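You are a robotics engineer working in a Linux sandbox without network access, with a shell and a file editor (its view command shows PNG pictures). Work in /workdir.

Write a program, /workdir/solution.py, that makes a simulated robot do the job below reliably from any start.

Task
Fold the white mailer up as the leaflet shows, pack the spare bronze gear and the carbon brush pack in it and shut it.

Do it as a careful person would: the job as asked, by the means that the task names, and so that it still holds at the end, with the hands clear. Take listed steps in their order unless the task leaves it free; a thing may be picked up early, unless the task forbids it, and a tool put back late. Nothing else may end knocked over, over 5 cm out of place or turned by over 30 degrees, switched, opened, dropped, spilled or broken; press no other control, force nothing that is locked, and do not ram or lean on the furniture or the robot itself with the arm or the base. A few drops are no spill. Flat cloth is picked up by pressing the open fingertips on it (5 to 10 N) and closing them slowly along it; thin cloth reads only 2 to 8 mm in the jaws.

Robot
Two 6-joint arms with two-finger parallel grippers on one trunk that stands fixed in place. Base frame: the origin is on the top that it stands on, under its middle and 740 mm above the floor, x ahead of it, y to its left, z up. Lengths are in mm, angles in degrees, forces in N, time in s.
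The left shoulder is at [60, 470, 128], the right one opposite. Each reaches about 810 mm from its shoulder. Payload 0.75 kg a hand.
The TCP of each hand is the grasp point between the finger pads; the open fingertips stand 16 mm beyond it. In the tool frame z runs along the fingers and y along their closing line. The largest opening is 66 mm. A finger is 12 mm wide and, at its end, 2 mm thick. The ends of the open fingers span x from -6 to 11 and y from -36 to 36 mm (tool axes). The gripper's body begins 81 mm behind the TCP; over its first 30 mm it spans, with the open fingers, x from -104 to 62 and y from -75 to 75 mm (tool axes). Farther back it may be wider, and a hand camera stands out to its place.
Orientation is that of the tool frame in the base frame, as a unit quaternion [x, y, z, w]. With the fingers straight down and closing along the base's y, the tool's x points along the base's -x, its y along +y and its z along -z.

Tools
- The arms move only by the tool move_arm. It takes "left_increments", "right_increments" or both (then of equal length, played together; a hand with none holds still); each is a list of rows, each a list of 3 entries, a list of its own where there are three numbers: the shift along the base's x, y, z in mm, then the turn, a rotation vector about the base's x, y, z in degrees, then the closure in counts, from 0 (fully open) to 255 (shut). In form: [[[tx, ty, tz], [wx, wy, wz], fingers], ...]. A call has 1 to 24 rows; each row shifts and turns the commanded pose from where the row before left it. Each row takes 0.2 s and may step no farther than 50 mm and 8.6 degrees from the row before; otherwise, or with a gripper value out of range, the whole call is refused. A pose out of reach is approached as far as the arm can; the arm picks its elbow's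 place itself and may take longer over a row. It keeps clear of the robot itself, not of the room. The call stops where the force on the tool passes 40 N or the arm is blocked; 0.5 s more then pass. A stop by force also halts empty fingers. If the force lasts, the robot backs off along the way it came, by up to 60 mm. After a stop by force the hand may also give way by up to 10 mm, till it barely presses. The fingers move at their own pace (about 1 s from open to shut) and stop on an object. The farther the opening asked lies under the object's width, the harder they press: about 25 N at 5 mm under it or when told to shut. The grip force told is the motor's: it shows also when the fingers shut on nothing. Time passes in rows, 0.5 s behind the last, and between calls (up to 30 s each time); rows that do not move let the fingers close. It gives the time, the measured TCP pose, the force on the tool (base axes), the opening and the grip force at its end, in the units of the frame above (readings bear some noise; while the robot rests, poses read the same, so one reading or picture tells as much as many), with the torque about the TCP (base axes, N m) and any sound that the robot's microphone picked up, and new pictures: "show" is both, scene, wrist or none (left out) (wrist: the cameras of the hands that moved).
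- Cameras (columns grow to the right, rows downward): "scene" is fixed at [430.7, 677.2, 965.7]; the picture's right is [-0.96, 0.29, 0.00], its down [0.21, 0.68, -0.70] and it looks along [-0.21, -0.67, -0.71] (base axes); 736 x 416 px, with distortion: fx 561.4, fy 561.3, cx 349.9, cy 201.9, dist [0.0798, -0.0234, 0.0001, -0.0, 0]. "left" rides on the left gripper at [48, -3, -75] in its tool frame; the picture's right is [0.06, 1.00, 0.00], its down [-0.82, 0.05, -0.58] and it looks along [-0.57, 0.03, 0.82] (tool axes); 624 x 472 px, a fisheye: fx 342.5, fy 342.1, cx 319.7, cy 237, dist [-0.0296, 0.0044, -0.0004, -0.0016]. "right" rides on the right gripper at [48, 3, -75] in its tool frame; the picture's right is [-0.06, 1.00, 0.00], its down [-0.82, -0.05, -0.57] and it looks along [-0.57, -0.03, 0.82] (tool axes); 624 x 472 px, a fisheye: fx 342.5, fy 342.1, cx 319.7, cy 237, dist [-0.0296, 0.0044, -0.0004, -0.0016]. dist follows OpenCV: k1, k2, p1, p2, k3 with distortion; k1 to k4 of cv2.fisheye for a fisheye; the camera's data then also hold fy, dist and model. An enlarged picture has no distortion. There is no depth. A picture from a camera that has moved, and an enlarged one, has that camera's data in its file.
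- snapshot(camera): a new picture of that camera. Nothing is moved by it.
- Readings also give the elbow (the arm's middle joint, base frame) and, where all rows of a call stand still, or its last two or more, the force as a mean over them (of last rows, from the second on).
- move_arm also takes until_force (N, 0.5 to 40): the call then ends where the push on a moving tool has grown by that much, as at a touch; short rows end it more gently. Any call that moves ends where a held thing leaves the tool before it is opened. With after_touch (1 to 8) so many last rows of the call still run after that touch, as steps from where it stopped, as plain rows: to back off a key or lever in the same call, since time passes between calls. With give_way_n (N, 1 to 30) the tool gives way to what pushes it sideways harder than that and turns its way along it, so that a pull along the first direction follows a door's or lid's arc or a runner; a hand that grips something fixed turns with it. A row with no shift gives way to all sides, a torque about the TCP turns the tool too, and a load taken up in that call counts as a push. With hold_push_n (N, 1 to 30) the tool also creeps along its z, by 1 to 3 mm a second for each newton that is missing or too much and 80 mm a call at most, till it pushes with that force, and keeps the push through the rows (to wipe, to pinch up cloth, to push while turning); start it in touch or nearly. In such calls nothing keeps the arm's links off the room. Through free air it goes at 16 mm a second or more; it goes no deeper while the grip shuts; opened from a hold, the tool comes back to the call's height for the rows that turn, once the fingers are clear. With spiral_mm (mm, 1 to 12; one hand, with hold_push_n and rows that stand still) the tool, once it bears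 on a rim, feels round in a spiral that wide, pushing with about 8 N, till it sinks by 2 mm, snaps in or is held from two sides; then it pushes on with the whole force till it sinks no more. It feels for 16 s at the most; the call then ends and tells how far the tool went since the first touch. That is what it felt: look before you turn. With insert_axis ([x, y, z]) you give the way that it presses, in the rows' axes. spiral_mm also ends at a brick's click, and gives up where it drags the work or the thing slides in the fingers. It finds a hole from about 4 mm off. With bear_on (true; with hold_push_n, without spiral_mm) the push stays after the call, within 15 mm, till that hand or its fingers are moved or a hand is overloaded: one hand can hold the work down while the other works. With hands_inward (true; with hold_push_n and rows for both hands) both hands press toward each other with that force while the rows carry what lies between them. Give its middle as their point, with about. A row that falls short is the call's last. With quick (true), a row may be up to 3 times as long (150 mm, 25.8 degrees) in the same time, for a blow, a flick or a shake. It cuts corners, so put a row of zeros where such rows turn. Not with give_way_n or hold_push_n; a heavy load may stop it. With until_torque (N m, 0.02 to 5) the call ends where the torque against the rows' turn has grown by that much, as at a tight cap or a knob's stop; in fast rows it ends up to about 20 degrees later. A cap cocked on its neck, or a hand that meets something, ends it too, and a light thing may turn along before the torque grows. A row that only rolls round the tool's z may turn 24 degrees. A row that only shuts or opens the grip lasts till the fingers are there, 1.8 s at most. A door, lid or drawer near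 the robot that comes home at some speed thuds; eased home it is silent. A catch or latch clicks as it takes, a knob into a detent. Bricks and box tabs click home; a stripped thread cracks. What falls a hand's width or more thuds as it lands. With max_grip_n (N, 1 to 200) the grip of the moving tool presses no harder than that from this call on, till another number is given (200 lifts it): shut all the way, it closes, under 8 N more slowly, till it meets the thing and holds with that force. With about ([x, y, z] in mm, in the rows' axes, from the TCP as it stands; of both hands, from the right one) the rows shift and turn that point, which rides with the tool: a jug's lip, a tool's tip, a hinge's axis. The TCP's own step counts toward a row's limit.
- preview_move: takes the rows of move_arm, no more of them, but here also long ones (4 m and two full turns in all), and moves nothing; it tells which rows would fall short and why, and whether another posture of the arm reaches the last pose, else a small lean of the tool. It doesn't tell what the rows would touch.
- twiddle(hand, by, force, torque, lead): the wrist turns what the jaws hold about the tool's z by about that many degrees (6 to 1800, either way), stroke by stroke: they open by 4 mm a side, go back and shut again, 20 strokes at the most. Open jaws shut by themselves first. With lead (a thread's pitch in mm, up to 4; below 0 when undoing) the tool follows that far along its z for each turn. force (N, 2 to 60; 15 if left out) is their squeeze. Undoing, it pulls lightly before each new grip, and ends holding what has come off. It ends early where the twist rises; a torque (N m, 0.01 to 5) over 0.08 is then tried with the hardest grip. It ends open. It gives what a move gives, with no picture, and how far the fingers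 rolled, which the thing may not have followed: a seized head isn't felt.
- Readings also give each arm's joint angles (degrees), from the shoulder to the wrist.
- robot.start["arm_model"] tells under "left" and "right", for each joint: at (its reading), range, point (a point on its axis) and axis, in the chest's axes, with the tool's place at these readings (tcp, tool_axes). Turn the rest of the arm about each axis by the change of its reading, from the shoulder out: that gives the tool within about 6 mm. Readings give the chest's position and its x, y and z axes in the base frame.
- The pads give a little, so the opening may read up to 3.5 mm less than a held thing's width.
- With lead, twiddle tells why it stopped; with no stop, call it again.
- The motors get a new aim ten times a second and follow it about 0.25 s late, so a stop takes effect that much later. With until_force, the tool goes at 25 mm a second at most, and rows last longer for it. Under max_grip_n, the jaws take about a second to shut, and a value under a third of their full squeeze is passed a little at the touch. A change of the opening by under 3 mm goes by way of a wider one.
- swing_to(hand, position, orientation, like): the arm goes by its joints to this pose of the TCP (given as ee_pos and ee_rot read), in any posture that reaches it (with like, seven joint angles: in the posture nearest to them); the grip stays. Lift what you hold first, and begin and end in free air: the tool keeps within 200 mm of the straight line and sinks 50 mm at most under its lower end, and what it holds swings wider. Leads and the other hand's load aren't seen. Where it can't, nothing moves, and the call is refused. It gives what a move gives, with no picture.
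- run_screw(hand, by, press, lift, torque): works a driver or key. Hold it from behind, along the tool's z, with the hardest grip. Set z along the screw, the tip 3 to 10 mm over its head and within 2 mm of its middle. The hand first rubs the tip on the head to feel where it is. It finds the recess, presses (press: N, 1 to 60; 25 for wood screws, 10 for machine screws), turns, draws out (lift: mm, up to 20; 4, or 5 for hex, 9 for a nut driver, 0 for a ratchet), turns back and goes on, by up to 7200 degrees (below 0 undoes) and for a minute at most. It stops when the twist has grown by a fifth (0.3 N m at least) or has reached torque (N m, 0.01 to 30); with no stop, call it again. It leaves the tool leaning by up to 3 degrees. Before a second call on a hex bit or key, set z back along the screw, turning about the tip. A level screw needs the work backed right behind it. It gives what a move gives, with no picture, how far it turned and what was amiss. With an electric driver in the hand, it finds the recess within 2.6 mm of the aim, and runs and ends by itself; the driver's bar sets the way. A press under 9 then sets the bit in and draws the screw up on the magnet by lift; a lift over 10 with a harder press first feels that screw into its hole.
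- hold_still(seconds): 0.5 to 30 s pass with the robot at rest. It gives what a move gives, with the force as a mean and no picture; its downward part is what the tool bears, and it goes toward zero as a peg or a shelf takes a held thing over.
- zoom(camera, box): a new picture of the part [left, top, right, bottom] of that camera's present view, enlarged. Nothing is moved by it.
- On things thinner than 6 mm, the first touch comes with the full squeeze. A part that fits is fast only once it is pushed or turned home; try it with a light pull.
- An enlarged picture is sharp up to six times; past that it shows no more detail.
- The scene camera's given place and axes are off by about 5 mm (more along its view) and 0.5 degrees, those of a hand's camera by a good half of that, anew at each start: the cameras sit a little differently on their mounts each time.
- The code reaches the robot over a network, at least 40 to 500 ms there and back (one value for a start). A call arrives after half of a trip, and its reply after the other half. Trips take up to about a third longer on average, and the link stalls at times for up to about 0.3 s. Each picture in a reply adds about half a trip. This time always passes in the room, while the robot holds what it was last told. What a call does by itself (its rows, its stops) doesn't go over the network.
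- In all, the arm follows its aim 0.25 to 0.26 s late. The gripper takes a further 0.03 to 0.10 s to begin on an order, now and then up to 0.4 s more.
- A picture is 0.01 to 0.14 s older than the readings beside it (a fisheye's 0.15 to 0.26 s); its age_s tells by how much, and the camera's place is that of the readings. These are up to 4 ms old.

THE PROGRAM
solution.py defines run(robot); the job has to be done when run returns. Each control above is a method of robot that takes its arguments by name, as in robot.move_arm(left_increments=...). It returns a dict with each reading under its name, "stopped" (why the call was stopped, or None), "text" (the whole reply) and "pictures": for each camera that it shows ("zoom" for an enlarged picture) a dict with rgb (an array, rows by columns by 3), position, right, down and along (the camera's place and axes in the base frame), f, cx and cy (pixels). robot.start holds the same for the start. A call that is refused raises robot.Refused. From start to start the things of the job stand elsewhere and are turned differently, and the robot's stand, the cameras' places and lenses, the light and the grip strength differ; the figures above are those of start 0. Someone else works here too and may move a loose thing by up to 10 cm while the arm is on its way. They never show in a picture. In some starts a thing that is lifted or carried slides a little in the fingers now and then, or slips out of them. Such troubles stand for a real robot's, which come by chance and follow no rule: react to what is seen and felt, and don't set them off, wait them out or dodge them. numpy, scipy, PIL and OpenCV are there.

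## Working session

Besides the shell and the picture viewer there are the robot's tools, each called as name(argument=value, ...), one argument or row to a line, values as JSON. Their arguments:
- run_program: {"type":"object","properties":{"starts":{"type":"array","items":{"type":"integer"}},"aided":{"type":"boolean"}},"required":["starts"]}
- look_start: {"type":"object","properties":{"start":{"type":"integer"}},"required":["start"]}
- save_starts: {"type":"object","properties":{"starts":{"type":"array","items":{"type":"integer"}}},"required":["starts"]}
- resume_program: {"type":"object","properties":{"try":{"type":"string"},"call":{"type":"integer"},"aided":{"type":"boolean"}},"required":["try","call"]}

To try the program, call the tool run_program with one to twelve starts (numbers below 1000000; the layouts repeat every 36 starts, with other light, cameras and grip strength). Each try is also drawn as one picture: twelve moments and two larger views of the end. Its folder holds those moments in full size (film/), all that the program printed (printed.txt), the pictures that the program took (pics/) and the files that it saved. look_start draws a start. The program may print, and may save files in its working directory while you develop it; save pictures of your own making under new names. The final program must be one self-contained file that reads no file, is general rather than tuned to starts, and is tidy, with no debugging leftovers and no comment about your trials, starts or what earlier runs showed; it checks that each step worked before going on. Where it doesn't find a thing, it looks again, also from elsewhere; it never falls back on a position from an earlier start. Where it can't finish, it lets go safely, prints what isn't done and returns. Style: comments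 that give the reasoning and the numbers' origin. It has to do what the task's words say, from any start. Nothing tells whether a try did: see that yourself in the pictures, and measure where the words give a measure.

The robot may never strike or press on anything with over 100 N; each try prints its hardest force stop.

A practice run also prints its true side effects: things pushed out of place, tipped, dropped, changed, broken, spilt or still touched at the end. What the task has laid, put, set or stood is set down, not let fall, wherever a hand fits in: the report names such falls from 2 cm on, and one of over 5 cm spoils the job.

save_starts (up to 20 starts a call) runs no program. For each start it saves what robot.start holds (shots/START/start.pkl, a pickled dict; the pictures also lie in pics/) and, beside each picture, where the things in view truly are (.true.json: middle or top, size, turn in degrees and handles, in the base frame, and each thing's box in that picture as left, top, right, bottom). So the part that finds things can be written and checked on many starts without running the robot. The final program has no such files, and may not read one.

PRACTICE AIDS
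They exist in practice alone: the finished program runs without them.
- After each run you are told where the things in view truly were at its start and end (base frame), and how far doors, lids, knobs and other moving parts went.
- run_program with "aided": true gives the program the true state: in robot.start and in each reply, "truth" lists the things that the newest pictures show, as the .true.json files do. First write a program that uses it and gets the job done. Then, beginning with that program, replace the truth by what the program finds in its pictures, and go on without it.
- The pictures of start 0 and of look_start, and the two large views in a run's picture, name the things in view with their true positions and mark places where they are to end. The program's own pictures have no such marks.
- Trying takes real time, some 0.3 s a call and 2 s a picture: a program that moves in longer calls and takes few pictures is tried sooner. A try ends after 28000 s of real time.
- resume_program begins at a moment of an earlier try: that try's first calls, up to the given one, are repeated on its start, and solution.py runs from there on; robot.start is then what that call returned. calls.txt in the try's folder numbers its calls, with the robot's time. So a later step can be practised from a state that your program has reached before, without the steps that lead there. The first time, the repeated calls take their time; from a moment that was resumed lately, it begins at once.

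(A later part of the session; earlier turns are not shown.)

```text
truly, parts that move: white mailer front wall turns from 90 (shut) to 0 (open) degrees: 0 at the start, -0.1 to 145.4 on the way, 84.9 at the end; white mailer right front ear turns from 90 (shut) to 0 (open) degrees: -0 at the start, -21.2 to 172 on the way, 89.4 at the end; white mailer left front ear turns from 90 (shut) to 0 (open) degrees: -0 at the start, -21.2 to 172 on the way, 89.4 at the end; white mailer right outer wall turns from 90 (shut) to 0 (open) degrees: -0 at the start, -2.3 to 90 on the way, 89.5 at the end; white mailer left outer wall turns from 90 (shut) to 0 (open) degrees: -0 at the start, -0.1 to 90.4 on the way, 89.6 at the end; white mailer right wall top turns from 90 (shut) to 0 (open) degrees: -0 at the start, -0.6 to 114.7 on the way, 94.7 at the end; white mailer back wall turns from 90 (shut) to 0 (open) degrees: -0 at the start, -0 to 145 on the way, 91.3 at the end; white mailer left wall top turns from 90 (shut) to 0 (open) degrees: -0 at the start, -0.3 to 119.1 on the way, 94.9 at the end
The mailer is folded, packed and shut.

start 994609: the program ran to its end; ended at 654 s after 356 calls; force stops 0; side effects: none; picture: runs/103_start994609/film.png
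truly, at the start (base frame, mm): white mailer middle [179.0, 40.0, 2.0], turned 121.0 degrees; spare bronze gear middle [158.0, -294.0, 8.0], turned -13.0 degrees; white mailer inside top [176.0, 38.0, 3.0], turned 121.0 degrees; carbon brush pack middle [75.0, -135.0, 12.0], turned 38.0 degrees; white mailer left front ear middle [297.0, -7.0, 2.0], turned to -0.0 degrees (shut 90.0, open 0.0); white mailer left outer wall middle [237.0, -56.0, 2.0], turned to 0.0 degrees (shut 90.0, open 0.0); white mailer left wall top middle [254.0, -84.0, 2.0], turned to 0.0 degrees (shut 90.0, open 0.0); white mailer front wall middle [246.0, 81.0, 2.0], turned to -0.0 degrees (shut 90.0, open 0.0); white mailer left inner wall middle [270.0, -110.0, 2.0], turned to 0.0 degrees (shut 90.0, open 0.0); white mailer left back ear middle [166.0, -86.0, 2.0], turned to 0.0 degrees (shut 90.0, open 0.0); white mailer back wall middle [112.0, 0.0, 2.0], turned to -0.0 degrees (shut 90.0, open 0.0); white mailer right front ear middle [192.0, 167.0, 2.0], turned to -0.0 degrees (shut 90.0, open 0.0); white mailer left lid wing middle [95.0, -119.0, 2.0], turned to -0.0 degrees (shut 90.0, open 0.0); white mailer right outer wall middle [121.0, 137.0, 2.0], turned to -0.0 degrees (shut 90.0, open 0.0); white mailer lid middle [47.0, -39.0, 2.0], turned to -0.0 degrees (shut 90.0, open 0.0); white mailer right back ear middle [61.0, 88.0, 2.0], turned to 0.0 degrees (shut 90.0, open 0.0)
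truly, at the end (base frame, mm): white mailer right wall top middle [224.0, 90.0, 59.0], turned to 94.6 degrees (shut 90.0, open 0.0); white mailer left wall top middle [222.0, -71.0, 59.0], turned to 93.6 degrees (shut 90.0, open 0.0); white mailer right front ear middle [254.0, 89.0, 31.0], turned to 89.4 degrees (shut 90.0, open 0.0); white mailer left front ear middle [253.0, -71.0, 31.0], turned to 89.4 degrees (shut 90.0, open 0.0); white mailer right outer wall middle [224.0, 93.0, 31.0], turned to 89.5 degrees (shut 90.0, open 0.0); white mailer left outer wall middle [222.0, -74.0, 31.0], turned to 89.5 degrees (shut 90.0, open 0.0); white mailer right lid wing middle [223.0, 80.0, 36.0], turned to 93.3 degrees (shut 90.0, open 0.0); white mailer right inner wall middle [224.0, 86.0, 31.0], turned to 84.6 degrees (shut 90.0, open 0.0); white mailer left inner wall middle [223.0, -67.0, 31.0], turned to 85.6 degrees (shut 90.0, open 0.0); white mailer left lid wing middle [221.0, -58.0, 37.0], turned to 102.8 degrees (shut 90.0, open 0.0); white mailer lid middle [223.0, 10.0, 57.0], turned to 91.5 degrees (shut 90.0, open 0.0); white mailer front wall middle [275.0, 9.0, 30.0], turned to 84.9 degrees (shut 90.0, open 0.0); white mailer tuck flap middle [270.0, 9.0, 29.0], turned to 87.9 degrees (shut 90.0, open 0.0); white mailer back wall middle [175.0, 10.0, 31.0], turned to 91.3 degrees (shut 90.0, open 0.0)
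truly, parts that move: white mailer left front ear turns from 90 (shut) to 0 (open) degrees: -0 at the start, -20.9 to 172 on the way, 89.4 at the end; white mailer left outer wall turns from 90 (shut) to 0 (open) degrees: 0 at the start, -0.1 to 90.4 on the way, 89.5 at the end; white mailer left wall top turns from 90 (shut) to 0 (open) degrees: 0 at the start, -0.1 to 109.4 on the way, 93.6 at the end; white mailer front wall turns from 90 (shut) to 0 (open) degrees: -0 at the start, -0 to 145.1 on the way, 84.9 at the end; white mailer left inner wall turns from 90 (shut) to 0 (open) degrees: 0 at the start, -27.8 to 109.1 on the way, 85.6 at the end; white mailer left back ear turns from 90 (shut) to 0 (open) degrees: 0 at the start, -14.5 to 167.8 on the way, 89.4 at the end; white mailer back wall turns from 90 (shut) to 0 (open) degrees: -0 at the start, -0 to 145 on the way, 91.3 at the end; white mailer right front ear turns from 90 (shut) to 0 (open) degrees: -0 at the start, -24.4 to 172 on the way, 89.4 at the end
The mailer is folded, packed and shut.

start 334033: the program ran to its end; ended at 729 s after 400 calls; force stops 0; side effects: none; picture: runs/103_start334033/film.png
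truly, at the start (base frame, mm): white mailer middle [213.0, 17.0, 2.0], turned 119.0 degrees; spare bronze gear middle [250.0, -226.0, 8.0], turned -122.0 degrees; white mailer inside top [210.0, 15.0, 3.0], turned 119.0 degrees; carbon brush pack middle [0.0, -201.0, 9.0], turned -167.0 degrees; white mailer left inner wall middle [299.0, -138.0, 2.0], turned to -0.0 degrees (shut 90.0, open 0.0); white mailer left wall top middle [283.0, -110.0, 2.0], turned to -0.0 degrees (shut 90.0, open 0.0); white mailer left outer wall middle [268.0, -82.0, 2.0], turned to -0.0 degrees (shut 90.0, open 0.0); white mailer left back ear middle [195.0, -109.0, 2.0], turned to 0.0 degrees (shut 90.0, open 0.0); white mailer left lid wing middle [123.0, -139.0, 2.0], turned to 0.0 degrees (shut 90.0, open 0.0); white mailer left front ear middle [329.0, -35.0, 2.0], turned to -0.0 degrees (shut 90.0, open 0.0); white mailer right front ear middle [232.0, 142.0, 2.0], turned to -0.0 degrees (shut 90.0, open 0.0)
truly, at the end (base frame, mm): white mailer right wall top middle [226.0, 89.0, 59.0], turned to 94.9 degrees (shut 90.0, open 0.0); white mailer left wall top middle [225.0, -71.0, 59.0], turned to 94.9 degrees (shut 90.0, open 0.0); white mailer right front ear middle [256.0, 89.0, 31.0], turned to 89.4 degrees (shut 90.0, open 0.0); white mailer left front ear middle [256.0, -71.0, 31.0], turned to 89.4 degrees (shut 90.0, open 0.0); white mailer right outer wall middle [226.0, 92.0, 31.0], turned to 89.5 degrees (shut 90.0, open 0.0); white mailer left outer wall middle [225.0, -75.0, 31.0], turned to 89.6 degrees (shut 90.0, open 0.0); white mailer right lid wing middle [225.0, 79.0, 36.0], turned to 94.6 degrees (shut 90.0, open 0.0); white mailer right inner wall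 middle [226.0, 85.0, 31.0], turned to 84.4 degrees (shut 90.0, open 0.0); white mailer left inner wall middle [225.0, -68.0, 31.0], turned to 85.3 degrees (shut 90.0, open 0.0); white mailer left lid wing middle [224.0, -58.0, 37.0], turned to 103.1 degrees (shut 90.0, open 0.0); white mailer lid middle [225.0, 9.0, 57.0], turned to 91.5 degrees (shut 90.0, open 0.0); white mailer front wall middle [277.0, 9.0, 30.0], turned to 85.0 degrees (shut 90.0, open 0.0); white mailer tuck flap middle [272.0, 9.0, 29.0], turned to 87.9 degrees (shut 90.0, open 0.0); white mailer back wall middle [177.0, 9.0, 31.0], turned to 91.3 degrees (shut 90.0, open 0.0)
truly, parts that move: white mailer left inner wall turns from 90 (shut) to 0 (open) degrees: -0 at the start, -43.2 to 111 on the way, 85.3 at the end; white mailer left wall top turns from 90 (shut) to 0 (open) degrees: -0 at the start, -0.2 to 121.8 on the way, 94.9 at the end; white mailer left outer wall turns from 90 (shut) to 0 (open) degrees: -0 at the start, -0.1 to 90.5 on the way, 89.6 at the end; white mailer left back ear turns from 90 (shut) to 0 (open) degrees: 0 at the start, -14.7 to 169.6 on the way, 89.4 at the end; white mailer left lid wing turns from 90 (shut) to 0 (open) degrees: 0 at the start, -42 to 172 on the way, 103.1 at the end; white mailer left front ear turns from 90 (shut) to 0 (open) degrees: -0 at the start, -20.5 to 172 on the way, 89.4 at the end; white mailer right front ear turns from 90 (shut) to 0 (open) degrees: -0 at the start, -20.5 to 172 on the way, 89.4 at the end; white mailer right inner wall turns from 90 (shut) to 0 (open) degrees: -0 at the start, -32.5 to 109.6 on the way, 84.4 at the end
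The mailer is folded, packed and shut.

start 67792: the program ran to its end; ended at 667 s after 360 calls; force stops 0; side effects: none; picture: runs/103_start67792/film.png
truly, at the start (base frame, mm): white mailer middle [271.0, 137.0, 2.0], turned 95.0 degrees; spare bronze gear middle [151.0, -163.0, 8.0], turned -1.0 degrees; white mailer inside top [267.0, 137.0, 3.0], turned 95.0 degrees; carbon brush pack middle [109.0, -278.0, 9.0], turned -34.0 degrees; white mailer front wall middle [348.0, 143.0, 2.0], turned to 0.0 degrees (shut 90.0, open 0.0); white mailer left front ear middle [355.0, 42.0, 2.0], turned to -0.0 degrees (shut 90.0, open 0.0); white mailer left outer wall middle [280.0, 25.0, 2.0], turned to -0.0 degrees (shut 90.0, open 0.0); white mailer right front ear middle [339.0, 244.0, 2.0], turned to -0.0 degrees (shut 90.0, open 0.0); white mailer left wall top middle [282.0, -7.0, 2.0], turned to -0.0 degrees (shut 90.0, open 0.0); white mailer back wall middle [193.0, 131.0, 2.0], turned to -0.0 degrees (shut 90.0, open 0.0); white mailer left inner wall middle [285.0, -38.0, 2.0], turned to -0.0 degrees (shut 90.0, open 0.0); white mailer right outer wall middle [262.0, 249.0, 2.0], turned to -0.0 degrees (shut 90.0, open 0.0); white mailer left back ear middle [203.0, 30.0, 2.0], turned to 0.0 degrees (shut 90.0, open 0.0); white mailer right wall top middle [260.0, 282.0, 2.0], turned to -0.0 degrees (shut 90.0, open 0.0); white mailer right back ear middle [187.0, 232.0, 2.0], turned to 0.0 degrees (shut 90.0, open 0.0); white mailer right inner wall middle [257.0, 313.0, 2.0], turned to -0.0 degrees (shut 90.0, open 0.0)
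truly, at the end (base frame, mm): white mailer right wall top middle [237.0, 82.0, 59.0], turned to 94.8 degrees (shut 90.0, open 0.0); white mailer left wall top middle [226.0, -79.0, 59.0], turned to 94.8 degrees (shut 90.0, open 0.0); white mailer right front ear middle [267.0, 79.0, 31.0], turned to 89.4 degrees (shut 90.0, open 0.0); white mailer left front ear middle [256.0, -81.0, 31.0], turned to 89.4 degrees (shut 90.0, open 0.0); white mailer right outer wall middle [237.0, 85.0, 31.0], turned to 89.5 degrees (shut 90.0, open 0.0); white mailer right lid wing middle [235.0, 72.0, 36.0], turned to 95.0 degrees (shut 90.0, open 0.0); white mailer left outer wall middle [226.0, -82.0, 31.0], turned to 89.6 degrees (shut 90.0, open 0.0); white mailer right inner wall middle [237.0, 78.0, 31.0], turned to 84.5 degrees (shut 90.0, open 0.0); white mailer left inner wall middle [226.0, -75.0, 31.0], turned to 85.4 degrees (shut 90.0, open 0.0); white mailer left lid wing middle [226.0, -65.0, 37.0], turned to 103.2 degrees (shut 90.0, open 0.0); white mailer lid middle [231.0, 1.0, 57.0], turned to 91.5 degrees (shut 90.0, open 0.0); white mailer front wall middle [283.0, -2.0, 30.0], turned to 85.0 degrees (shut 90.0, open 0.0); white mailer tuck flap middle [278.0, -2.0, 29.0], turned to 87.9 degrees (shut 90.0, open 0.0); white mailer back wall middle [183.0, 5.0, 31.0], turned to 91.3 degrees (shut 90.0, open 0.0)
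truly, parts that move: white mailer front wall turns from 90 (shut) to 0 (open) degrees: 0 at the start, 0 to 144.7 on the way, 85 at the end; white mailer left front ear turns from 90 (shut) to 0 (open) degrees: -0 at the start, -20 to 172 on the way, 89.4 at the end; white mailer left outer wall turns from 90 (shut) to 0 (open) degrees: -0 at the start, -0.1 to 90.5 on the way, 89.6 at the end; white mailer right front ear turns from 90 (shut) to 0 (open) degrees: -0 at the start, -20 to 172 on the way, 89.4 at the end; white mailer left wall top turns from 90 (shut) to 0 (open) degrees: -0 at the start, -0.2 to 117.8 on the way, 94.8 at the end; white mailer back wall turns from 90 (shut) to 0 (open) degrees: -0 at the start, -0 to 145.5 on the way, 91.3 at the end; white mailer left inner wall turns from 90 (shut) to 0 (open) degrees: -0 at the start, -35.4 to 109.9 on the way, 85.4 at the end; white mailer right outer wall turns from 90 (shut) to 0 (open) degrees: -0 at the start, -1.9 to 90.4 on the way, 89.5 at the end
The mailer is folded, packed and shut.

start 104455: the program ran to its end; ended at 815 s after 390 calls; force stops 0; side effects: none; picture: runs/103_start104455/film.png
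truly, at the start (base frame, mm): white mailer middle [158.0, 55.0, 2.0], turned 58.0 degrees; spare bronze gear middle [46.0, -159.0, 8.0], turned -162.0 degrees; white mailer inside top [154.0, 57.0, 3.0], turned 58.0 degrees; carbon brush pack middle [144.0, -238.0, 9.0], turned -65.0 degrees; white mailer front wall middle [224.0, 14.0, 2.0], turned to 0.0 degrees (shut 90.0, open 0.0); white mailer right front ear middle [276.0, 101.0, 2.0], turned to -0.0 degrees (shut 90.0, open 0.0); white mailer left front ear middle [170.0, -72.0, 2.0], turned to -0.0 degrees (shut 90.0, open 0.0); white mailer right outer wall middle [216.0, 150.0, 2.0], turned to -0.0 degrees (shut 90.0, open 0.0); white mailer right wall top middle [233.0, 178.0, 2.0], turned to -0.0 degrees (shut 90.0, open 0.0); white mailer left outer wall middle [99.0, -41.0, 2.0], turned to -0.0 degrees (shut 90.0, open 0.0); white mailer right inner wall middle [250.0, 205.0, 2.0], turned to -0.0 degrees (shut 90.0, open 0.0); white mailer left wall top middle [82.0, -69.0, 2.0], turned to -0.0 degrees (shut 90.0, open 0.0); white mailer back wall middle [91.0, 95.0, 2.0], turned to -0.0 degrees (shut 90.0, open 0.0); white mailer right back ear middle [145.0, 181.0, 2.0], turned to 0.0 degrees (shut 90.0, open 0.0); white mailer left inner wall middle [66.0, -96.0, 2.0], turned to -0.0 degrees (shut 90.0, open 0.0); white mailer left back ear middle [40.0, 8.0, 2.0], turned to 0.0 degrees (shut 90.0, open 0.0)
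truly, at the end (base frame, mm): white mailer middle [217.0, 6.0, 2.0], turned 91.0 degrees; white mailer right wall top middle [216.0, 87.0, 59.0], turned to 95.1 degrees (shut 90.0, open 0.0); white mailer left wall top middle [218.0, -74.0, 59.0], turned to 95.0 degrees (shut 90.0, open 0.0); white mailer right front ear middle [247.0, 87.0, 31.0], turned to 89.4 degrees (shut 90.0, open 0.0); white mailer left front ear middle [249.0, -73.0, 31.0], turned to 89.4 degrees (shut 90.0, open 0.0); white mailer right outer wall middle [216.0, 90.0, 31.0], turned to 89.5 degrees (shut 90.0, open 0.0); white mailer left outer wall middle [218.0, -77.0, 31.0], turned to 89.6 degrees (shut 90.0, open 0.0); white mailer right lid wing middle [215.0, 76.0, 36.0], turned to 96.7 degrees (shut 90.0, open 0.0); white mailer right inner wall middle [216.0, 83.0, 31.0], turned to 84.2 degrees (shut 90.0, open 0.0); white mailer left inner wall middle [218.0, -71.0, 31.0], turned to 85.4 degrees (shut 90.0, open 0.0); white mailer left lid wing middle [217.0, -61.0, 37.0], turned to 103.2 degrees (shut 90.0, open 0.0); white mailer lid middle [217.0, 6.0, 57.0], turned to 91.5 degrees (shut 90.0, open 0.0); white mailer front wall middle [269.0, 7.0, 30.0], turned to 85.0 degrees (shut 90.0, open 0.0); white mailer tuck flap middle [264.0, 7.0, 29.0], turned to 87.9 degrees (shut 90.0, open 0.0); white mailer back wall middle [169.0, 6.0, 31.0], turned to 91.3 degrees (shut 90.0, open 0.0)
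truly, parts that move: white mailer front wall turns from 90 (shut) to 0 (open) degrees: 0 at the start, 0 to 146.3 on the way, 85 at the end; white mailer right front ear turns from 90 (shut) to 0 (open) degrees: -0 at the start, -24.8 to 172 on the way, 89.4 at the end; white mailer left front ear turns from 90 (shut) to 0 (open) degrees: -0 at the start, -23.9 to 172 on the way, 89.4 at the end; white mailer right outer wall turns from 90 (shut) to 0 (open) degrees: -0 at the start, -0.5 to 90.1 on the way, 89.5 at the end; white mailer right wall top turns from 90 (shut) to 0 (open) degrees: -0 at the start, -0.6 to 110.3 on the way, 95.1 at the end; white mailer left outer wall turns from 90 (shut) to 0 (open) degrees: -0 at the start, -0.1 to 90.3 on the way, 89.6 at the end; white mailer right inner wall turns from 90 (shut) to 0 (open) degrees: -0 at the start, -29.6 to 110.7 on the way, 84.2 at the end; white mailer left wall top turns from 90 (shut) to 0 (open) degrees: -0 at the start, -0.2 to 120.4 on the way, 95 at the end
The mailer is folded, packed and shut.

start 215388: the program ran to its end; ended at 770 s after 371 calls; force stops 0; side effects: none; picture: runs/103_start215388/film.png
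truly, at the start (base frame, mm): white mailer middle [238.0, -30.0, 2.0], turned 102.0 degrees; spare bronze gear middle [14.0, -265.0, 8.0], turned -96.0 degrees; white mailer inside top [234.0, -31.0, 3.0], turned 102.0 degrees; carbon brush pack middle [133.0, -237.0, 9.0], turned 85.0 degrees; white mailer left inner wall middle [274.0, -203.0, 2.0], turned to -0.0 degrees (shut 90.0, open 0.0); white mailer left wall top middle [267.0, -172.0, 2.0], turned to -0.0 degrees (shut 90.0, open 0.0); white mailer left outer wall middle [261.0, -140.0, 2.0], turned to -0.0 degrees (shut 90.0, open 0.0); white mailer left back ear middle [184.0, -144.0, 2.0], turned to 0.0 degrees (shut 90.0, open 0.0); white mailer left front ear middle [334.0, -114.0, 2.0], turned to -0.0 degrees (shut 90.0, open 0.0); white mailer left lid wing middle [106.0, -152.0, 2.0], turned to 0.0 degrees (shut 90.0, open 0.0); white mailer back wall middle [162.0, -46.0, 2.0], turned to -0.0 degrees (shut 90.0, open 0.0); white mailer front wall middle [314.0, -14.0, 2.0], turned to 0.0 degrees (shut 90.0, open 0.0); white mailer right inner wall middle [203.0, 143.0, 2.0], turned to -0.0 degrees (shut 90.0, open 0.0)
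truly, at the end (base frame, mm): white mailer right wall top middle [222.0, 88.0, 59.0], turned to 95.2 degrees (shut 90.0, open 0.0); white mailer left wall top middle [211.0, -72.0, 59.0], turned to 94.8 degrees (shut 90.0, open 0.0); white mailer right front ear middle [252.0, 85.0, 31.0], turned to 89.4 degrees (shut 90.0, open 0.0); white mailer left front ear middle [241.0, -75.0, 31.0], turned to 89.4 degrees (shut 90.0, open 0.0); white mailer right outer wall middle [222.0, 91.0, 31.0], turned to 89.5 degrees (shut 90.0, open 0.0); white mailer right lid wing middle [220.0, 77.0, 36.0], turned to 95.4 degrees (shut 90.0, open 0.0); white mailer right inner wall middle [222.0, 84.0, 31.0], turned to 84.1 degrees (shut 90.0, open 0.0); white mailer left outer wall middle [211.0, -76.0, 31.0], turned to 89.5 degrees (shut 90.0, open 0.0); white mailer left inner wall middle [211.0, -69.0, 31.0], turned to 84.9 degrees (shut 90.0, open 0.0); white mailer left lid wing middle [211.0, -59.0, 37.0], turned to 103.0 degrees (shut 90.0, open 0.0); white mailer lid middle [216.0, 8.0, 57.0], turned to 91.5 degrees (shut 90.0, open 0.0); white mailer front wall middle [268.0, 4.0, 30.0], turned to 85.0 degrees (shut 90.0, open 0.0); white mailer tuck flap middle [263.0, 4.0, 29.0], turned to 87.9 degrees (shut 90.0, open 0.0); white mailer back wall middle [168.0, 11.0, 31.0], turned to 91.3 degrees (shut 90.0, open 0.0)
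truly, parts that move: white mailer left inner wall turns from 90 (shut) to 0 (open) degrees: -0 at the start, -48.2 to 108.2 on the way, 84.9 at the end; white mailer left wall top turns from 90 (shut) to 0 (open) degrees: -0 at the start, -0.3 to 125 on the way, 94.8 at the end; white mailer left outer wall turns from 90 (shut) to 0 (open) degrees: -0 at the start, -0.1 to 90.5 on the way, 89.5 at the end; white mailer left back ear turns from 90 (shut) to 0 (open) degrees: 0 at the start, -14.6 to 168.6 on the way, 89.4 at the end; white mailer left front ear turns from 90 (shut) to 0 (open) degrees: -0 at the start, -19.7 to 172 on the way, 89.4 at the end; white mailer left lid wing turns from 90 (shut) to 0 (open) degrees: 0 at the start, -42 to 172 on the way, 103 at the end; white mailer back wall turns from 90 (shut) to 0 (open) degrees: -0 at the start, -0 to 145 on the way, 91.3 at the end; white mailer front wall turns from 90 (shut) to 0 (open) degrees: 0 at the start, 0 to 144.4 on the way, 85 at the end
The mailer is folded, packed and shut.

start 902357: the program ran to its end; ended at 669 s after 371 calls; force stops 0; side effects: none; picture: runs/103_start902357/film.png
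truly, at the start (base frame, mm): white mailer middle [246.0, -22.0, 2.0], turned 78.0 degrees; spare bronze gear middle [45.0, -252.0, 8.0], turned 66.0 degrees; white mailer inside top [242.0, -21.0, 3.0], turned 78.0 degrees; carbon brush pack middle [152.0, -339.0, 9.0], turned -165.0 degrees; white mailer left inner wall middle [210.0, -194.0, 2.0], turned to -0.0 degrees (shut 90.0, open 0.0); white mailer left front ear middle [300.0, -137.0, 2.0], turned to -0.0 degrees (shut 90.0, open 0.0); white mailer left wall top middle [216.0, -164.0, 2.0], turned to -0.0 degrees (shut 90.0, open 0.0); white mailer left outer wall middle [223.0, -132.0, 2.0], turned to -0.0 degrees (shut 90.0, open 0.0); white mailer right inner wall middle [283.0, 151.0, 2.0], turned to -0.0 degrees (shut 90.0, open 0.0); white mailer left back ear middle [150.0, -105.0, 2.0], turned to 0.0 degrees (shut 90.0, open 0.0); white mailer front wall middle [322.0, -38.0, 2.0], turned to 0.0 degrees (shut 90.0, open 0.0); white mailer right wall top middle [276.0, 120.0, 2.0], turned to -0.0 degrees (shut 90.0, open 0.0)
truly, at the end (base frame, mm): white mailer right wall top middle [230.0, 86.0, 59.0], turned to 95.2 degrees (shut 90.0, open 0.0); white mailer left wall top middle [221.0, -74.0, 59.0], turned to 94.8 degrees (shut 90.0, open 0.0); white mailer right front ear middle [260.0, 85.0, 31.0], turned to 89.4 degrees (shut 90.0, open 0.0); white mailer left front ear middle [251.0, -75.0, 31.0], turned to 89.4 degrees (shut 90.0, open 0.0); white mailer right outer wall middle [231.0, 90.0, 31.0], turned to 89.5 degrees (shut 90.0, open 0.0); white mailer right lid wing middle [228.0, 77.0, 36.0], turned to 93.3 degrees (shut 90.0, open 0.0); white mailer right inner wall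 middle [230.0, 83.0, 31.0], turned to 84.1 degrees (shut 90.0, open 0.0); white mailer left outer wall middle [220.0, -77.0, 31.0], turned to 89.5 degrees (shut 90.0, open 0.0); white mailer left inner wall middle [221.0, -70.0, 31.0], turned to 84.7 degrees (shut 90.0, open 0.0); white mailer left lid wing middle [220.0, -61.0, 37.0], turned to 102.9 degrees (shut 90.0, open 0.0); white mailer lid middle [225.0, 6.0, 57.0], turned to 91.5 degrees (shut 90.0, open 0.0); white mailer front wall middle [277.0, 3.0, 30.0], turned to 85.0 degrees (shut 90.0, open 0.0); white mailer tuck flap middle [272.0, 4.0, 29.0], turned to 87.9 degrees (shut 90.0, open 0.0); white mailer back wall middle [177.0, 9.0, 31.0], turned to 91.3 degrees (shut 90.0, open 0.0)
truly, parts that move: white mailer left inner wall turns from 90 (shut) to 0 (open) degrees: -0 at the start, -26.8 to 98.7 on the way, 84.7 at the end; white mailer left front ear turns from 90 (shut) to 0 (open) degrees: -0 at the start, -22.5 to 172 on the way, 89.4 at the end; white mailer left wall top turns from 90 (shut) to 0 (open) degrees: -0 at the start, -0.3 to 109.4 on the way, 94.8 at the end; white mailer left outer wall turns from 90 (shut) to 0 (open) degrees: -0 at the start, -0.1 to 90.4 on the way, 89.5 at the end; white mailer right inner wall turns from 90 (shut) to 0 (open) degrees: -0 at the start, -38 to 103.7 on the way, 84.1 at the end; white mailer left back ear turns from 90 (shut) to 0 (open) degrees: 0 at the start, -14.2 to 165.7 on the way, 89.4 at the end; white mailer front wall turns from 90 (shut) to 0 (open) degrees: 0 at the start, 0 to 145.9 on the way, 85 at the end; white mailer right wall top turns from 90 (shut) to 0 (open) degrees: -0 at the start, -0.4 to 122.7 on the way, 95.2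 at the end
The mailer is folded, packed and shut.

start 222855: the program ran to its end; ended at 709 s after 384 calls; force stops 0; side effects: none; picture: runs/103_start222855/film.png
truly, at the start (base frame, mm): white mailer middle [223.0, 96.0, 2.0], turned 64.0 degrees; spare bronze gear middle [172.0, -201.0, 8.0], turned 98.0 degrees; white mailer inside top [219.0, 97.0, 3.0], turned 64.0 degrees; carbon brush pack middle [18.0, -252.0, 9.0], turned 0.0 degrees; white mailer front wall middle [292.0, 61.0, 2.0], turned to 0.0 degrees (shut 90.0, open 0.0); white mailer right front ear middle [336.0, 153.0, 2.0], turned to -0.0 degrees (shut 90.0, open 0.0); white mailer left front ear middle [247.0, -29.0, 2.0], turned to -0.0 degrees (shut 90.0, open 0.0); white mailer right outer wall middle [272.0, 197.0, 2.0], turned to -0.0 degrees (shut 90.0, open 0.0); white mailer left outer wall middle [173.0, -5.0, 2.0], turned to -0.0 degrees (shut 90.0, open 0.0); white mailer right wall top middle [287.0, 226.0, 2.0], turned to -0.0 degrees (shut 90.0, open 0.0); white mailer left wall top middle [159.0, -34.0, 2.0], turned to -0.0 degrees (shut 90.0, open 0.0); white mailer right inner wall middle [300.0, 254.0, 2.0], turned to -0.0 degrees (shut 90.0, open 0.0); white mailer back wall middle [153.0, 130.0, 2.0], turned to -0.0 degrees (shut 90.0, open 0.0); white mailer right back ear middle [199.0, 220.0, 2.0], turned to 0.0 degrees (shut 90.0, open 0.0); white mailer left inner wall middle [145.0, -63.0, 2.0], turned to -0.0 degrees (shut 90.0, open 0.0); white mailer left back ear middle [109.0, 39.0, 2.0], turned to 0.0 degrees (shut 90.0, open 0.0)
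truly, at the end (base frame, mm): white mailer right wall top middle [229.0, 86.0, 59.0], turned to 94.8 degrees (shut 90.0, open 0.0); white mailer left wall top middle [223.0, -74.0, 59.0], turned to 94.6 degrees (shut 90.0, open 0.0); white mailer right front ear middle [259.0, 85.0, 31.0], turned to 89.4 degrees (shut 90.0, open 0.0); white mailer left front ear middle [253.0, -75.0, 31.0], turned to 89.4 degrees (shut 90.0, open 0.0); white mailer right outer wall middle [229.0, 89.0, 31.0], turned to 89.5 degrees (shut 90.0, open 0.0); white mailer right lid wing middle [227.0, 77.0, 36.0], turned to 93.5 degrees (shut 90.0, open 0.0); white mailer left outer wall middle [222.0, -78.0, 31.0], turned to 89.6 degrees (shut 90.0, open 0.0); white mailer right inner wall middle [229.0, 82.0, 31.0], turned to 84.5 degrees (shut 90.0, open 0.0); white mailer left inner wall middle [223.0, -71.0, 31.0], turned to 85.5 degrees (shut 90.0, open 0.0); white mailer left lid wing middle [222.0, -61.0, 37.0], turned to 103.2 degrees (shut 90.0, open 0.0); white mailer lid middle [225.0, 6.0, 57.0], turned to 91.5 degrees (shut 90.0, open 0.0); white mailer front wall middle [277.0, 4.0, 30.0], turned to 84.9 degrees (shut 90.0, open 0.0); white mailer tuck flap middle [272.0, 4.0, 29.0], turned to 87.9 degrees (shut 90.0, open 0.0); white mailer back wall middle [177.0, 8.0, 31.0], turned to 91.3 degrees (shut 90.0, open 0.0)
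truly, parts that move: white mailer front wall turns from 90 (shut) to 0 (open) degrees: 0 at the start, 0 to 146.1 on the way, 84.9 at the end; white mailer right front ear turns from 90 (shut) to 0 (open) degrees: -0 at the start, -23.5 to 172 on the way, 89.4 at the end; white mailer left front ear turns from 90 (shut) to 0 (open) degrees: -0 at the start, -23.5 to 172 on the way, 89.4 at the end; white mailer right outer wall turns from 90 (shut) to 0 (open) degrees: -0 at the start, -1.7 to 90.3 on the way, 89.5 at the end; white mailer left outer wall turns from 90 (shut) to 0 (open) degrees: -0 at the start, -0.1 to 90.5 on the way, 89.6 at the end; white mailer right wall top turns from 90 (shut) to 0 (open) degrees: -0 at the start, -0.5 to 118.7 on the way, 94.8 at the end; white mailer left wall top turns from 90 (shut) to 0 (open) degrees: -0 at the start, -0.1 to 118.3 on the way, 94.6 at the end; white mailer right inner wall turns from 90 (shut) to 0 (open) degrees: -0 at the start, -36 to 112.2 on the way, 84.5 at the end
The mailer is folded, packed and shut.

start 387404: the program ran to its end; ended at 652 s after 360 calls; force stops 0; side effects: none; picture: runs/103_start387404/film.png
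truly, at the start (base frame, mm): white mailer middle [148.0, -18.0, 2.0], turned 98.0 degrees; spare bronze gear middle [59.0, -282.0, 8.0], turned -42.0 degrees; white mailer inside top [145.0, -19.0, 3.0], turned 98.0 degrees; carbon brush pack middle [236.0, -333.0, 9.0], turned 26.0 degrees; white mailer front wall middle [225.0, -7.0, 2.0], turned to 0.0 degrees (shut 90.0, open 0.0); white mailer left front ear middle [238.0, -108.0, 2.0], turned to -0.0 degrees (shut 90.0, open 0.0); white mailer right front ear middle [210.0, 93.0, 2.0], turned to -0.0 degrees (shut 90.0, open 0.0); white mailer left outer wall middle [164.0, -130.0, 2.0], turned to -0.0 degrees (shut 90.0, open 0.0); white mailer right outer wall middle [133.0, 93.0, 2.0], turned to -0.0 degrees (shut 90.0, open 0.0); white mailer left wall top middle [168.0, -162.0, 2.0], turned to -0.0 degrees (shut 90.0, open 0.0); white mailer right wall top middle [129.0, 125.0, 2.0], turned to -0.0 degrees (shut 90.0, open 0.0); white mailer left inner wall middle [173.0, -193.0, 2.0], turned to -0.0 degrees (shut 90.0, open 0.0); white mailer back wall middle [71.0, -29.0, 2.0], turned to -0.0 degrees (shut 90.0, open 0.0); white mailer left back ear middle [87.0, -129.0, 2.0], turned to 0.0 degrees (shut 90.0, open 0.0); white mailer right inner wall middle [124.0, 157.0, 2.0], turned to -0.0 degrees (shut 90.0, open 0.0); white mailer right back ear middle [59.0, 72.0, 2.0], turned to 0.0 degrees (shut 90.0, open 0.0)
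truly, at the end (base frame, mm): white mailer right wall top middle [225.0, 90.0, 59.0], turned to 95.1 degrees (shut 90.0, open 0.0); white mailer left wall top middle [218.0, -71.0, 59.0], turned to 94.9 degrees (shut 90.0, open 0.0); white mailer right front ear middle [255.0, 88.0, 31.0], turned to 89.4 degrees (shut 90.0, open 0.0); white mailer left front ear middle [248.0, -72.0, 31.0], turned to 89.4 degrees (shut 90.0, open 0.0); white mailer right outer wall middle [225.0, 93.0, 31.0], turned to 89.5 degrees (shut 90.0, open 0.0); white mailer right lid wing middle [223.0, 80.0, 36.0], turned to 93.0 degrees (shut 90.0, open 0.0); white mailer right inner wall middle [225.0, 86.0, 31.0], turned to 84.2 degrees (shut 90.0, open 0.0); white mailer left outer wall middle [218.0, -74.0, 31.0], turned to 89.5 degrees (shut 90.0, open 0.0); white mailer left inner wall middle [218.0, -67.0, 31.0], turned to 84.6 degrees (shut 90.0, open 0.0); white mailer left lid wing middle [217.0, -58.0, 37.0], turned to 102.9 degrees (shut 90.0, open 0.0); white mailer lid middle [221.0, 9.0, 57.0], turned to 91.5 degrees (shut 90.0, open 0.0); white mailer front wall middle [273.0, 7.0, 30.0], turned to 85.0 degrees (shut 90.0, open 0.0); white mailer tuck flap middle [268.0, 8.0, 29.0], turned to 87.9 degrees (shut 90.0, open 0.0); white mailer back wall middle [173.0, 11.0, 31.0], turned to 91.3 degrees (shut 90.0, open 0.0)
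truly, parts that move: white mailer front wall turns from 90 (shut) to 0 (open) degrees: 0 at the start, 0 to 146.3 on the way, 85 at the end; white mailer left front ear turns from 90 (shut) to 0 (open) degrees: -0 at the start, -23.2 to 172 on the way, 89.4 at the end; white mailer right front ear turns from 90 (shut) to 0 (open) degrees: -0 at the start, -23.3 to 172 on the way, 89.4 at the end; white mailer left outer wall turns from 90 (shut) to 0 (open) degrees: -0 at the start, -0.3 to 90.4 on the way, 89.5 at the end; white mailer right outer wall turns from 90 (shut) to 0 (open) degrees: -0 at the start, -1 to 90.3 on the way, 89.5 at the end; white mailer left wall top turns from 90 (shut) to 0 (open) degrees: -0 at the start, -0.3 to 114.6 on the way, 94.9 at the end; white mailer right wall top turns from 90 (shut) to 0 (open) degrees: -0 at the start, -0.4 to 112.8 on the way, 95.1 at the end; white mailer left inner wall turns from 90 (shut) to 0 (open) degrees: -0 at the start, -31.3 to 108.9 on the way, 84.6 at the end
The mailer is folded, packed and shut.

start 577575: the program ran to its end; ended at 702 s after 386 calls; force stops 0; side effects: none; picture: runs/103_start577575/film.png
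truly, at the start (base frame, mm): white mailer middle [173.0, 36.0, 2.0], turned 79.0 degrees; spare bronze gear middle [207.0, -269.0, 8.0], turned -6.0 degrees; white mailer inside top [169.0, 37.0, 3.0], turned 79.0 degrees; white mailer front wall middle [249.0, 21.0, 2.0], turned to 0.0 degrees (shut 90.0, open 0.0); white mailer left front ear middle [229.0, -78.0, 2.0], turned to -0.0 degrees (shut 90.0, open 0.0); white mailer right front ear middle [268.0, 120.0, 2.0], turned to -0.0 degrees (shut 90.0, open 0.0); white mailer left outer wall middle [151.0, -74.0, 2.0], turned to -0.0 degrees (shut 90.0, open 0.0); white mailer right outer wall middle [195.0, 146.0, 2.0], turned to -0.0 degrees (shut 90.0, open 0.0); white mailer left wall top middle [145.0, -106.0, 2.0], turned to -0.0 degrees (shut 90.0, open 0.0); white mailer right wall top middle [201.0, 178.0, 2.0], turned to -0.0 degrees (shut 90.0, open 0.0); white mailer back wall middle [96.0, 51.0, 2.0], turned to -0.0 degrees (shut 90.0, open 0.0); white mailer left inner wall middle [139.0, -137.0, 2.0], turned to -0.0 degrees (shut 90.0, open 0.0); white mailer left back ear middle [78.0, -48.0, 2.0], turned to 0.0 degrees (shut 90.0, open 0.0); white mailer right inner wall middle [207.0, 209.0, 2.0], turned to -0.0 degrees (shut 90.0, open 0.0); white mailer right back ear middle [118.0, 150.0, 2.0], turned to 0.0 degrees (shut 90.0, open 0.0); white mailer lid middle [22.0, 66.0, 2.0], turned to -0.0 degrees (shut 90.0, open 0.0)
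truly, at the end (base frame, mm): white mailer right wall top middle [223.0, 87.0, 59.0], turned to 95.0 degrees (shut 90.0, open 0.0); white mailer left wall top middle [215.0, -73.0, 59.0], turned to 94.8 degrees (shut 90.0, open 0.0); white mailer right front ear middle [253.0, 85.0, 31.0], turned to 89.4 degrees (shut 90.0, open 0.0); white mailer left front ear middle [246.0, -75.0, 31.0], turned to 89.4 degrees (shut 90.0, open 0.0); white mailer right outer wall middle [223.0, 90.0, 31.0], turned to 89.5 degrees (shut 90.0, open 0.0); white mailer right lid wing middle [221.0, 77.0, 36.0], turned to 94.2 degrees (shut 90.0, open 0.0); white mailer right inner wall middle [223.0, 83.0, 31.0], turned to 84.3 degrees (shut 90.0, open 0.0); white mailer left outer wall middle [215.0, -77.0, 31.0], turned to 89.6 degrees (shut 90.0, open 0.0); white mailer left inner wall middle [216.0, -70.0, 31.0], turned to 85.2 degrees (shut 90.0, open 0.0); white mailer left lid wing middle [215.0, -60.0, 37.0], turned to 103.1 degrees (shut 90.0, open 0.0); white mailer lid middle [219.0, 7.0, 57.0], turned to 91.5 degrees (shut 90.0, open 0.0); white mailer front wall middle [271.0, 4.0, 30.0], turned to 84.9 degrees (shut 90.0, open 0.0); white mailer tuck flap middle [266.0, 4.0, 29.0], turned to 87.9 degrees (shut 90.0, open 0.0); white mailer back wall middle [171.0, 9.0, 31.0], turned to 91.3 degrees (shut 90.0, open 0.0)
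truly, parts that move: white mailer front wall turns from 90 (shut) to 0 (open) degrees: 0 at the start, 0 to 145.8 on the way, 84.9 at the end; white mailer left front ear turns from 90 (shut) to 0 (open) degrees: -0 at the start, -22.6 to 172 on the way, 89.4 at the end; white mailer right front ear turns from 90 (shut) to 0 (open) degrees: -0 at the start, -22.6 to 172 on the way, 89.4 at the end; white mailer left outer wall turns from 90 (shut) to 0 (open) degrees: -0 at the start, -0.1 to 90.5 on the way, 89.6 at the end; white mailer right outer wall turns from 90 (shut) to 0 (open) degrees: -0 at the start, -0.9 to 90.3 on the way, 89.5 at the end; white mailer left wall top turns from 90 (shut) to 0 (open) degrees: -0 at the start, -0.4 to 118.6 on the way, 94.8 at the end; white mailer right wall top turns from 90 (shut) to 0 (open) degrees: -0 at the start, -0.3 to 121.3 on the way, 95 at the end; white mailer back wall turns from 90 (shut) to 0 (open) degrees: -0 at the start, -0 to 145.1 on the way, 91.3 at the end
The mailer is folded, packed and shut.
```

```bash
cd /workdir; cmp solution.py bak/final_103.py && cmp solution.py runs/103_start577575/solution.py && echo same; timeout 60 python3 - <<'E'
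import glob, cv2, numpy as np
tiles=[]
for d in sorted(glob.glob('runs/103_start*')):
    ps=sorted(glob.glob(d+'/pics/*_right.png'))
    nums={p.split('/')[-1][:3] for p in glob.glob(d+'/pics/*_left.png')}
    solo=[p for p in ps if '%03d'%(int(p.split('/')[-1][:3])-1) not in nums][-4:]
    def yellow(p):
        h=cv2.cvtColor(cv2.imread(p)[:230],cv2.COLOR_BGR2HSV); return ((h[...,1]>150)&(h[...,0]>12)&(h[...,0]<32)).sum()
    a=cv2.imread(max(solo[-2:],key=yellow))[:240,100:520]
    b=cv2.imread(ps[-1])[:240,100:520]
    e=cv2.imread(sorted(glob.glob(d+'/film/*.png'))[-1]); e=cv2.resize(e[60:400,40:560],(367,240))
    t=cv2.resize(np.hstack([a,e]),None,fx=.55,fy=.55); cv2.putText(t,d[14:],(3,14),0,.5,(0,255,255),1); tiles.append(t)
cv2.imwrite('/tmp/a.png',np.vstack([np.hstack(tiles[i:i+3]) for i in range(0,12,3)]))
E
```

```text
same
```

View /tmp/a.png

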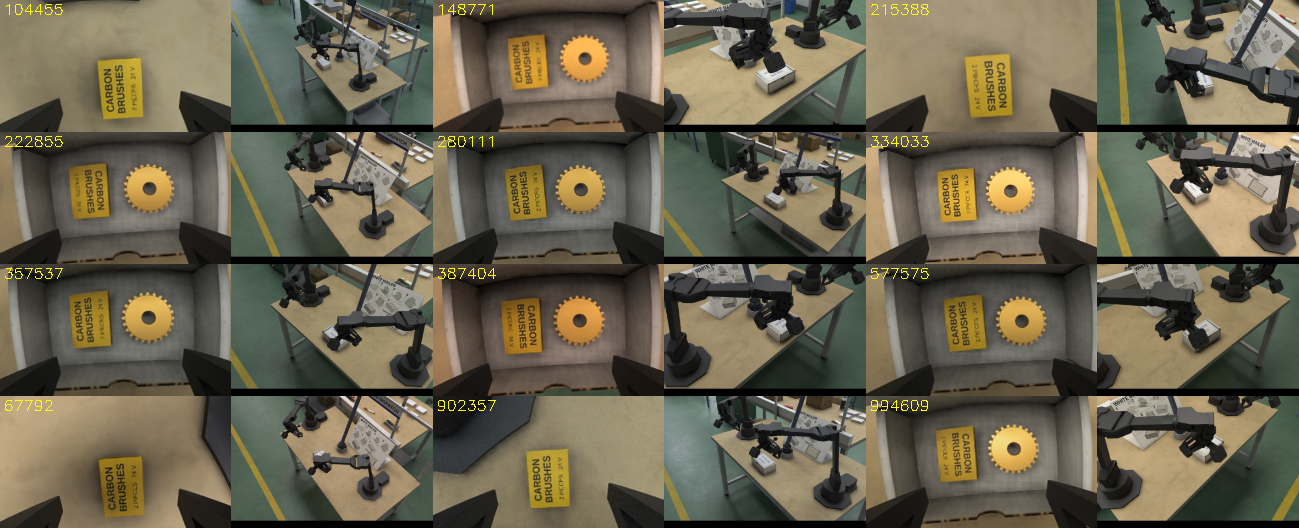

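```bash
cd /workdir; timeout 40 python3 - <<'E'
import glob, cv2, numpy as np
tiles=[]
for s in (104455,215388,67792,902357):
    d=f'runs/103_start{s}'
    nums={p.split('/')[-1][:3] for p in glob.glob(d+'/pics/*_left.png')}
    solo=[p for p in sorted(glob.glob(d+'/pics/*_right.png')) if '%03d'%(int(p.split('/')[-1][:3])-1) not in nums]
    t=cv2.resize(cv2.imread(solo[-1])[:260,60:560],None,fx=.6,fy=.6); cv2.putText(t,str(s),(3,14),0,.5,(0,255,255),1); tiles.append(t)
cv2.imwrite('/tmp/a.png',np.hstack(tiles))
E
```

```text
(no output)
```

View /tmp/a.png

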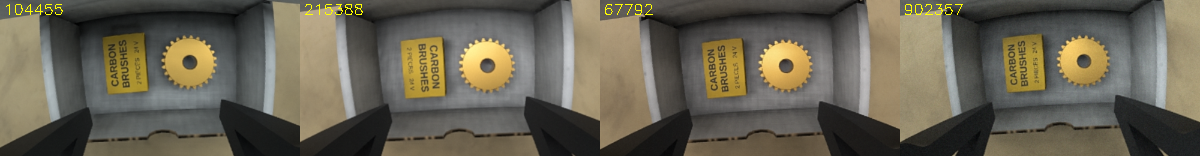

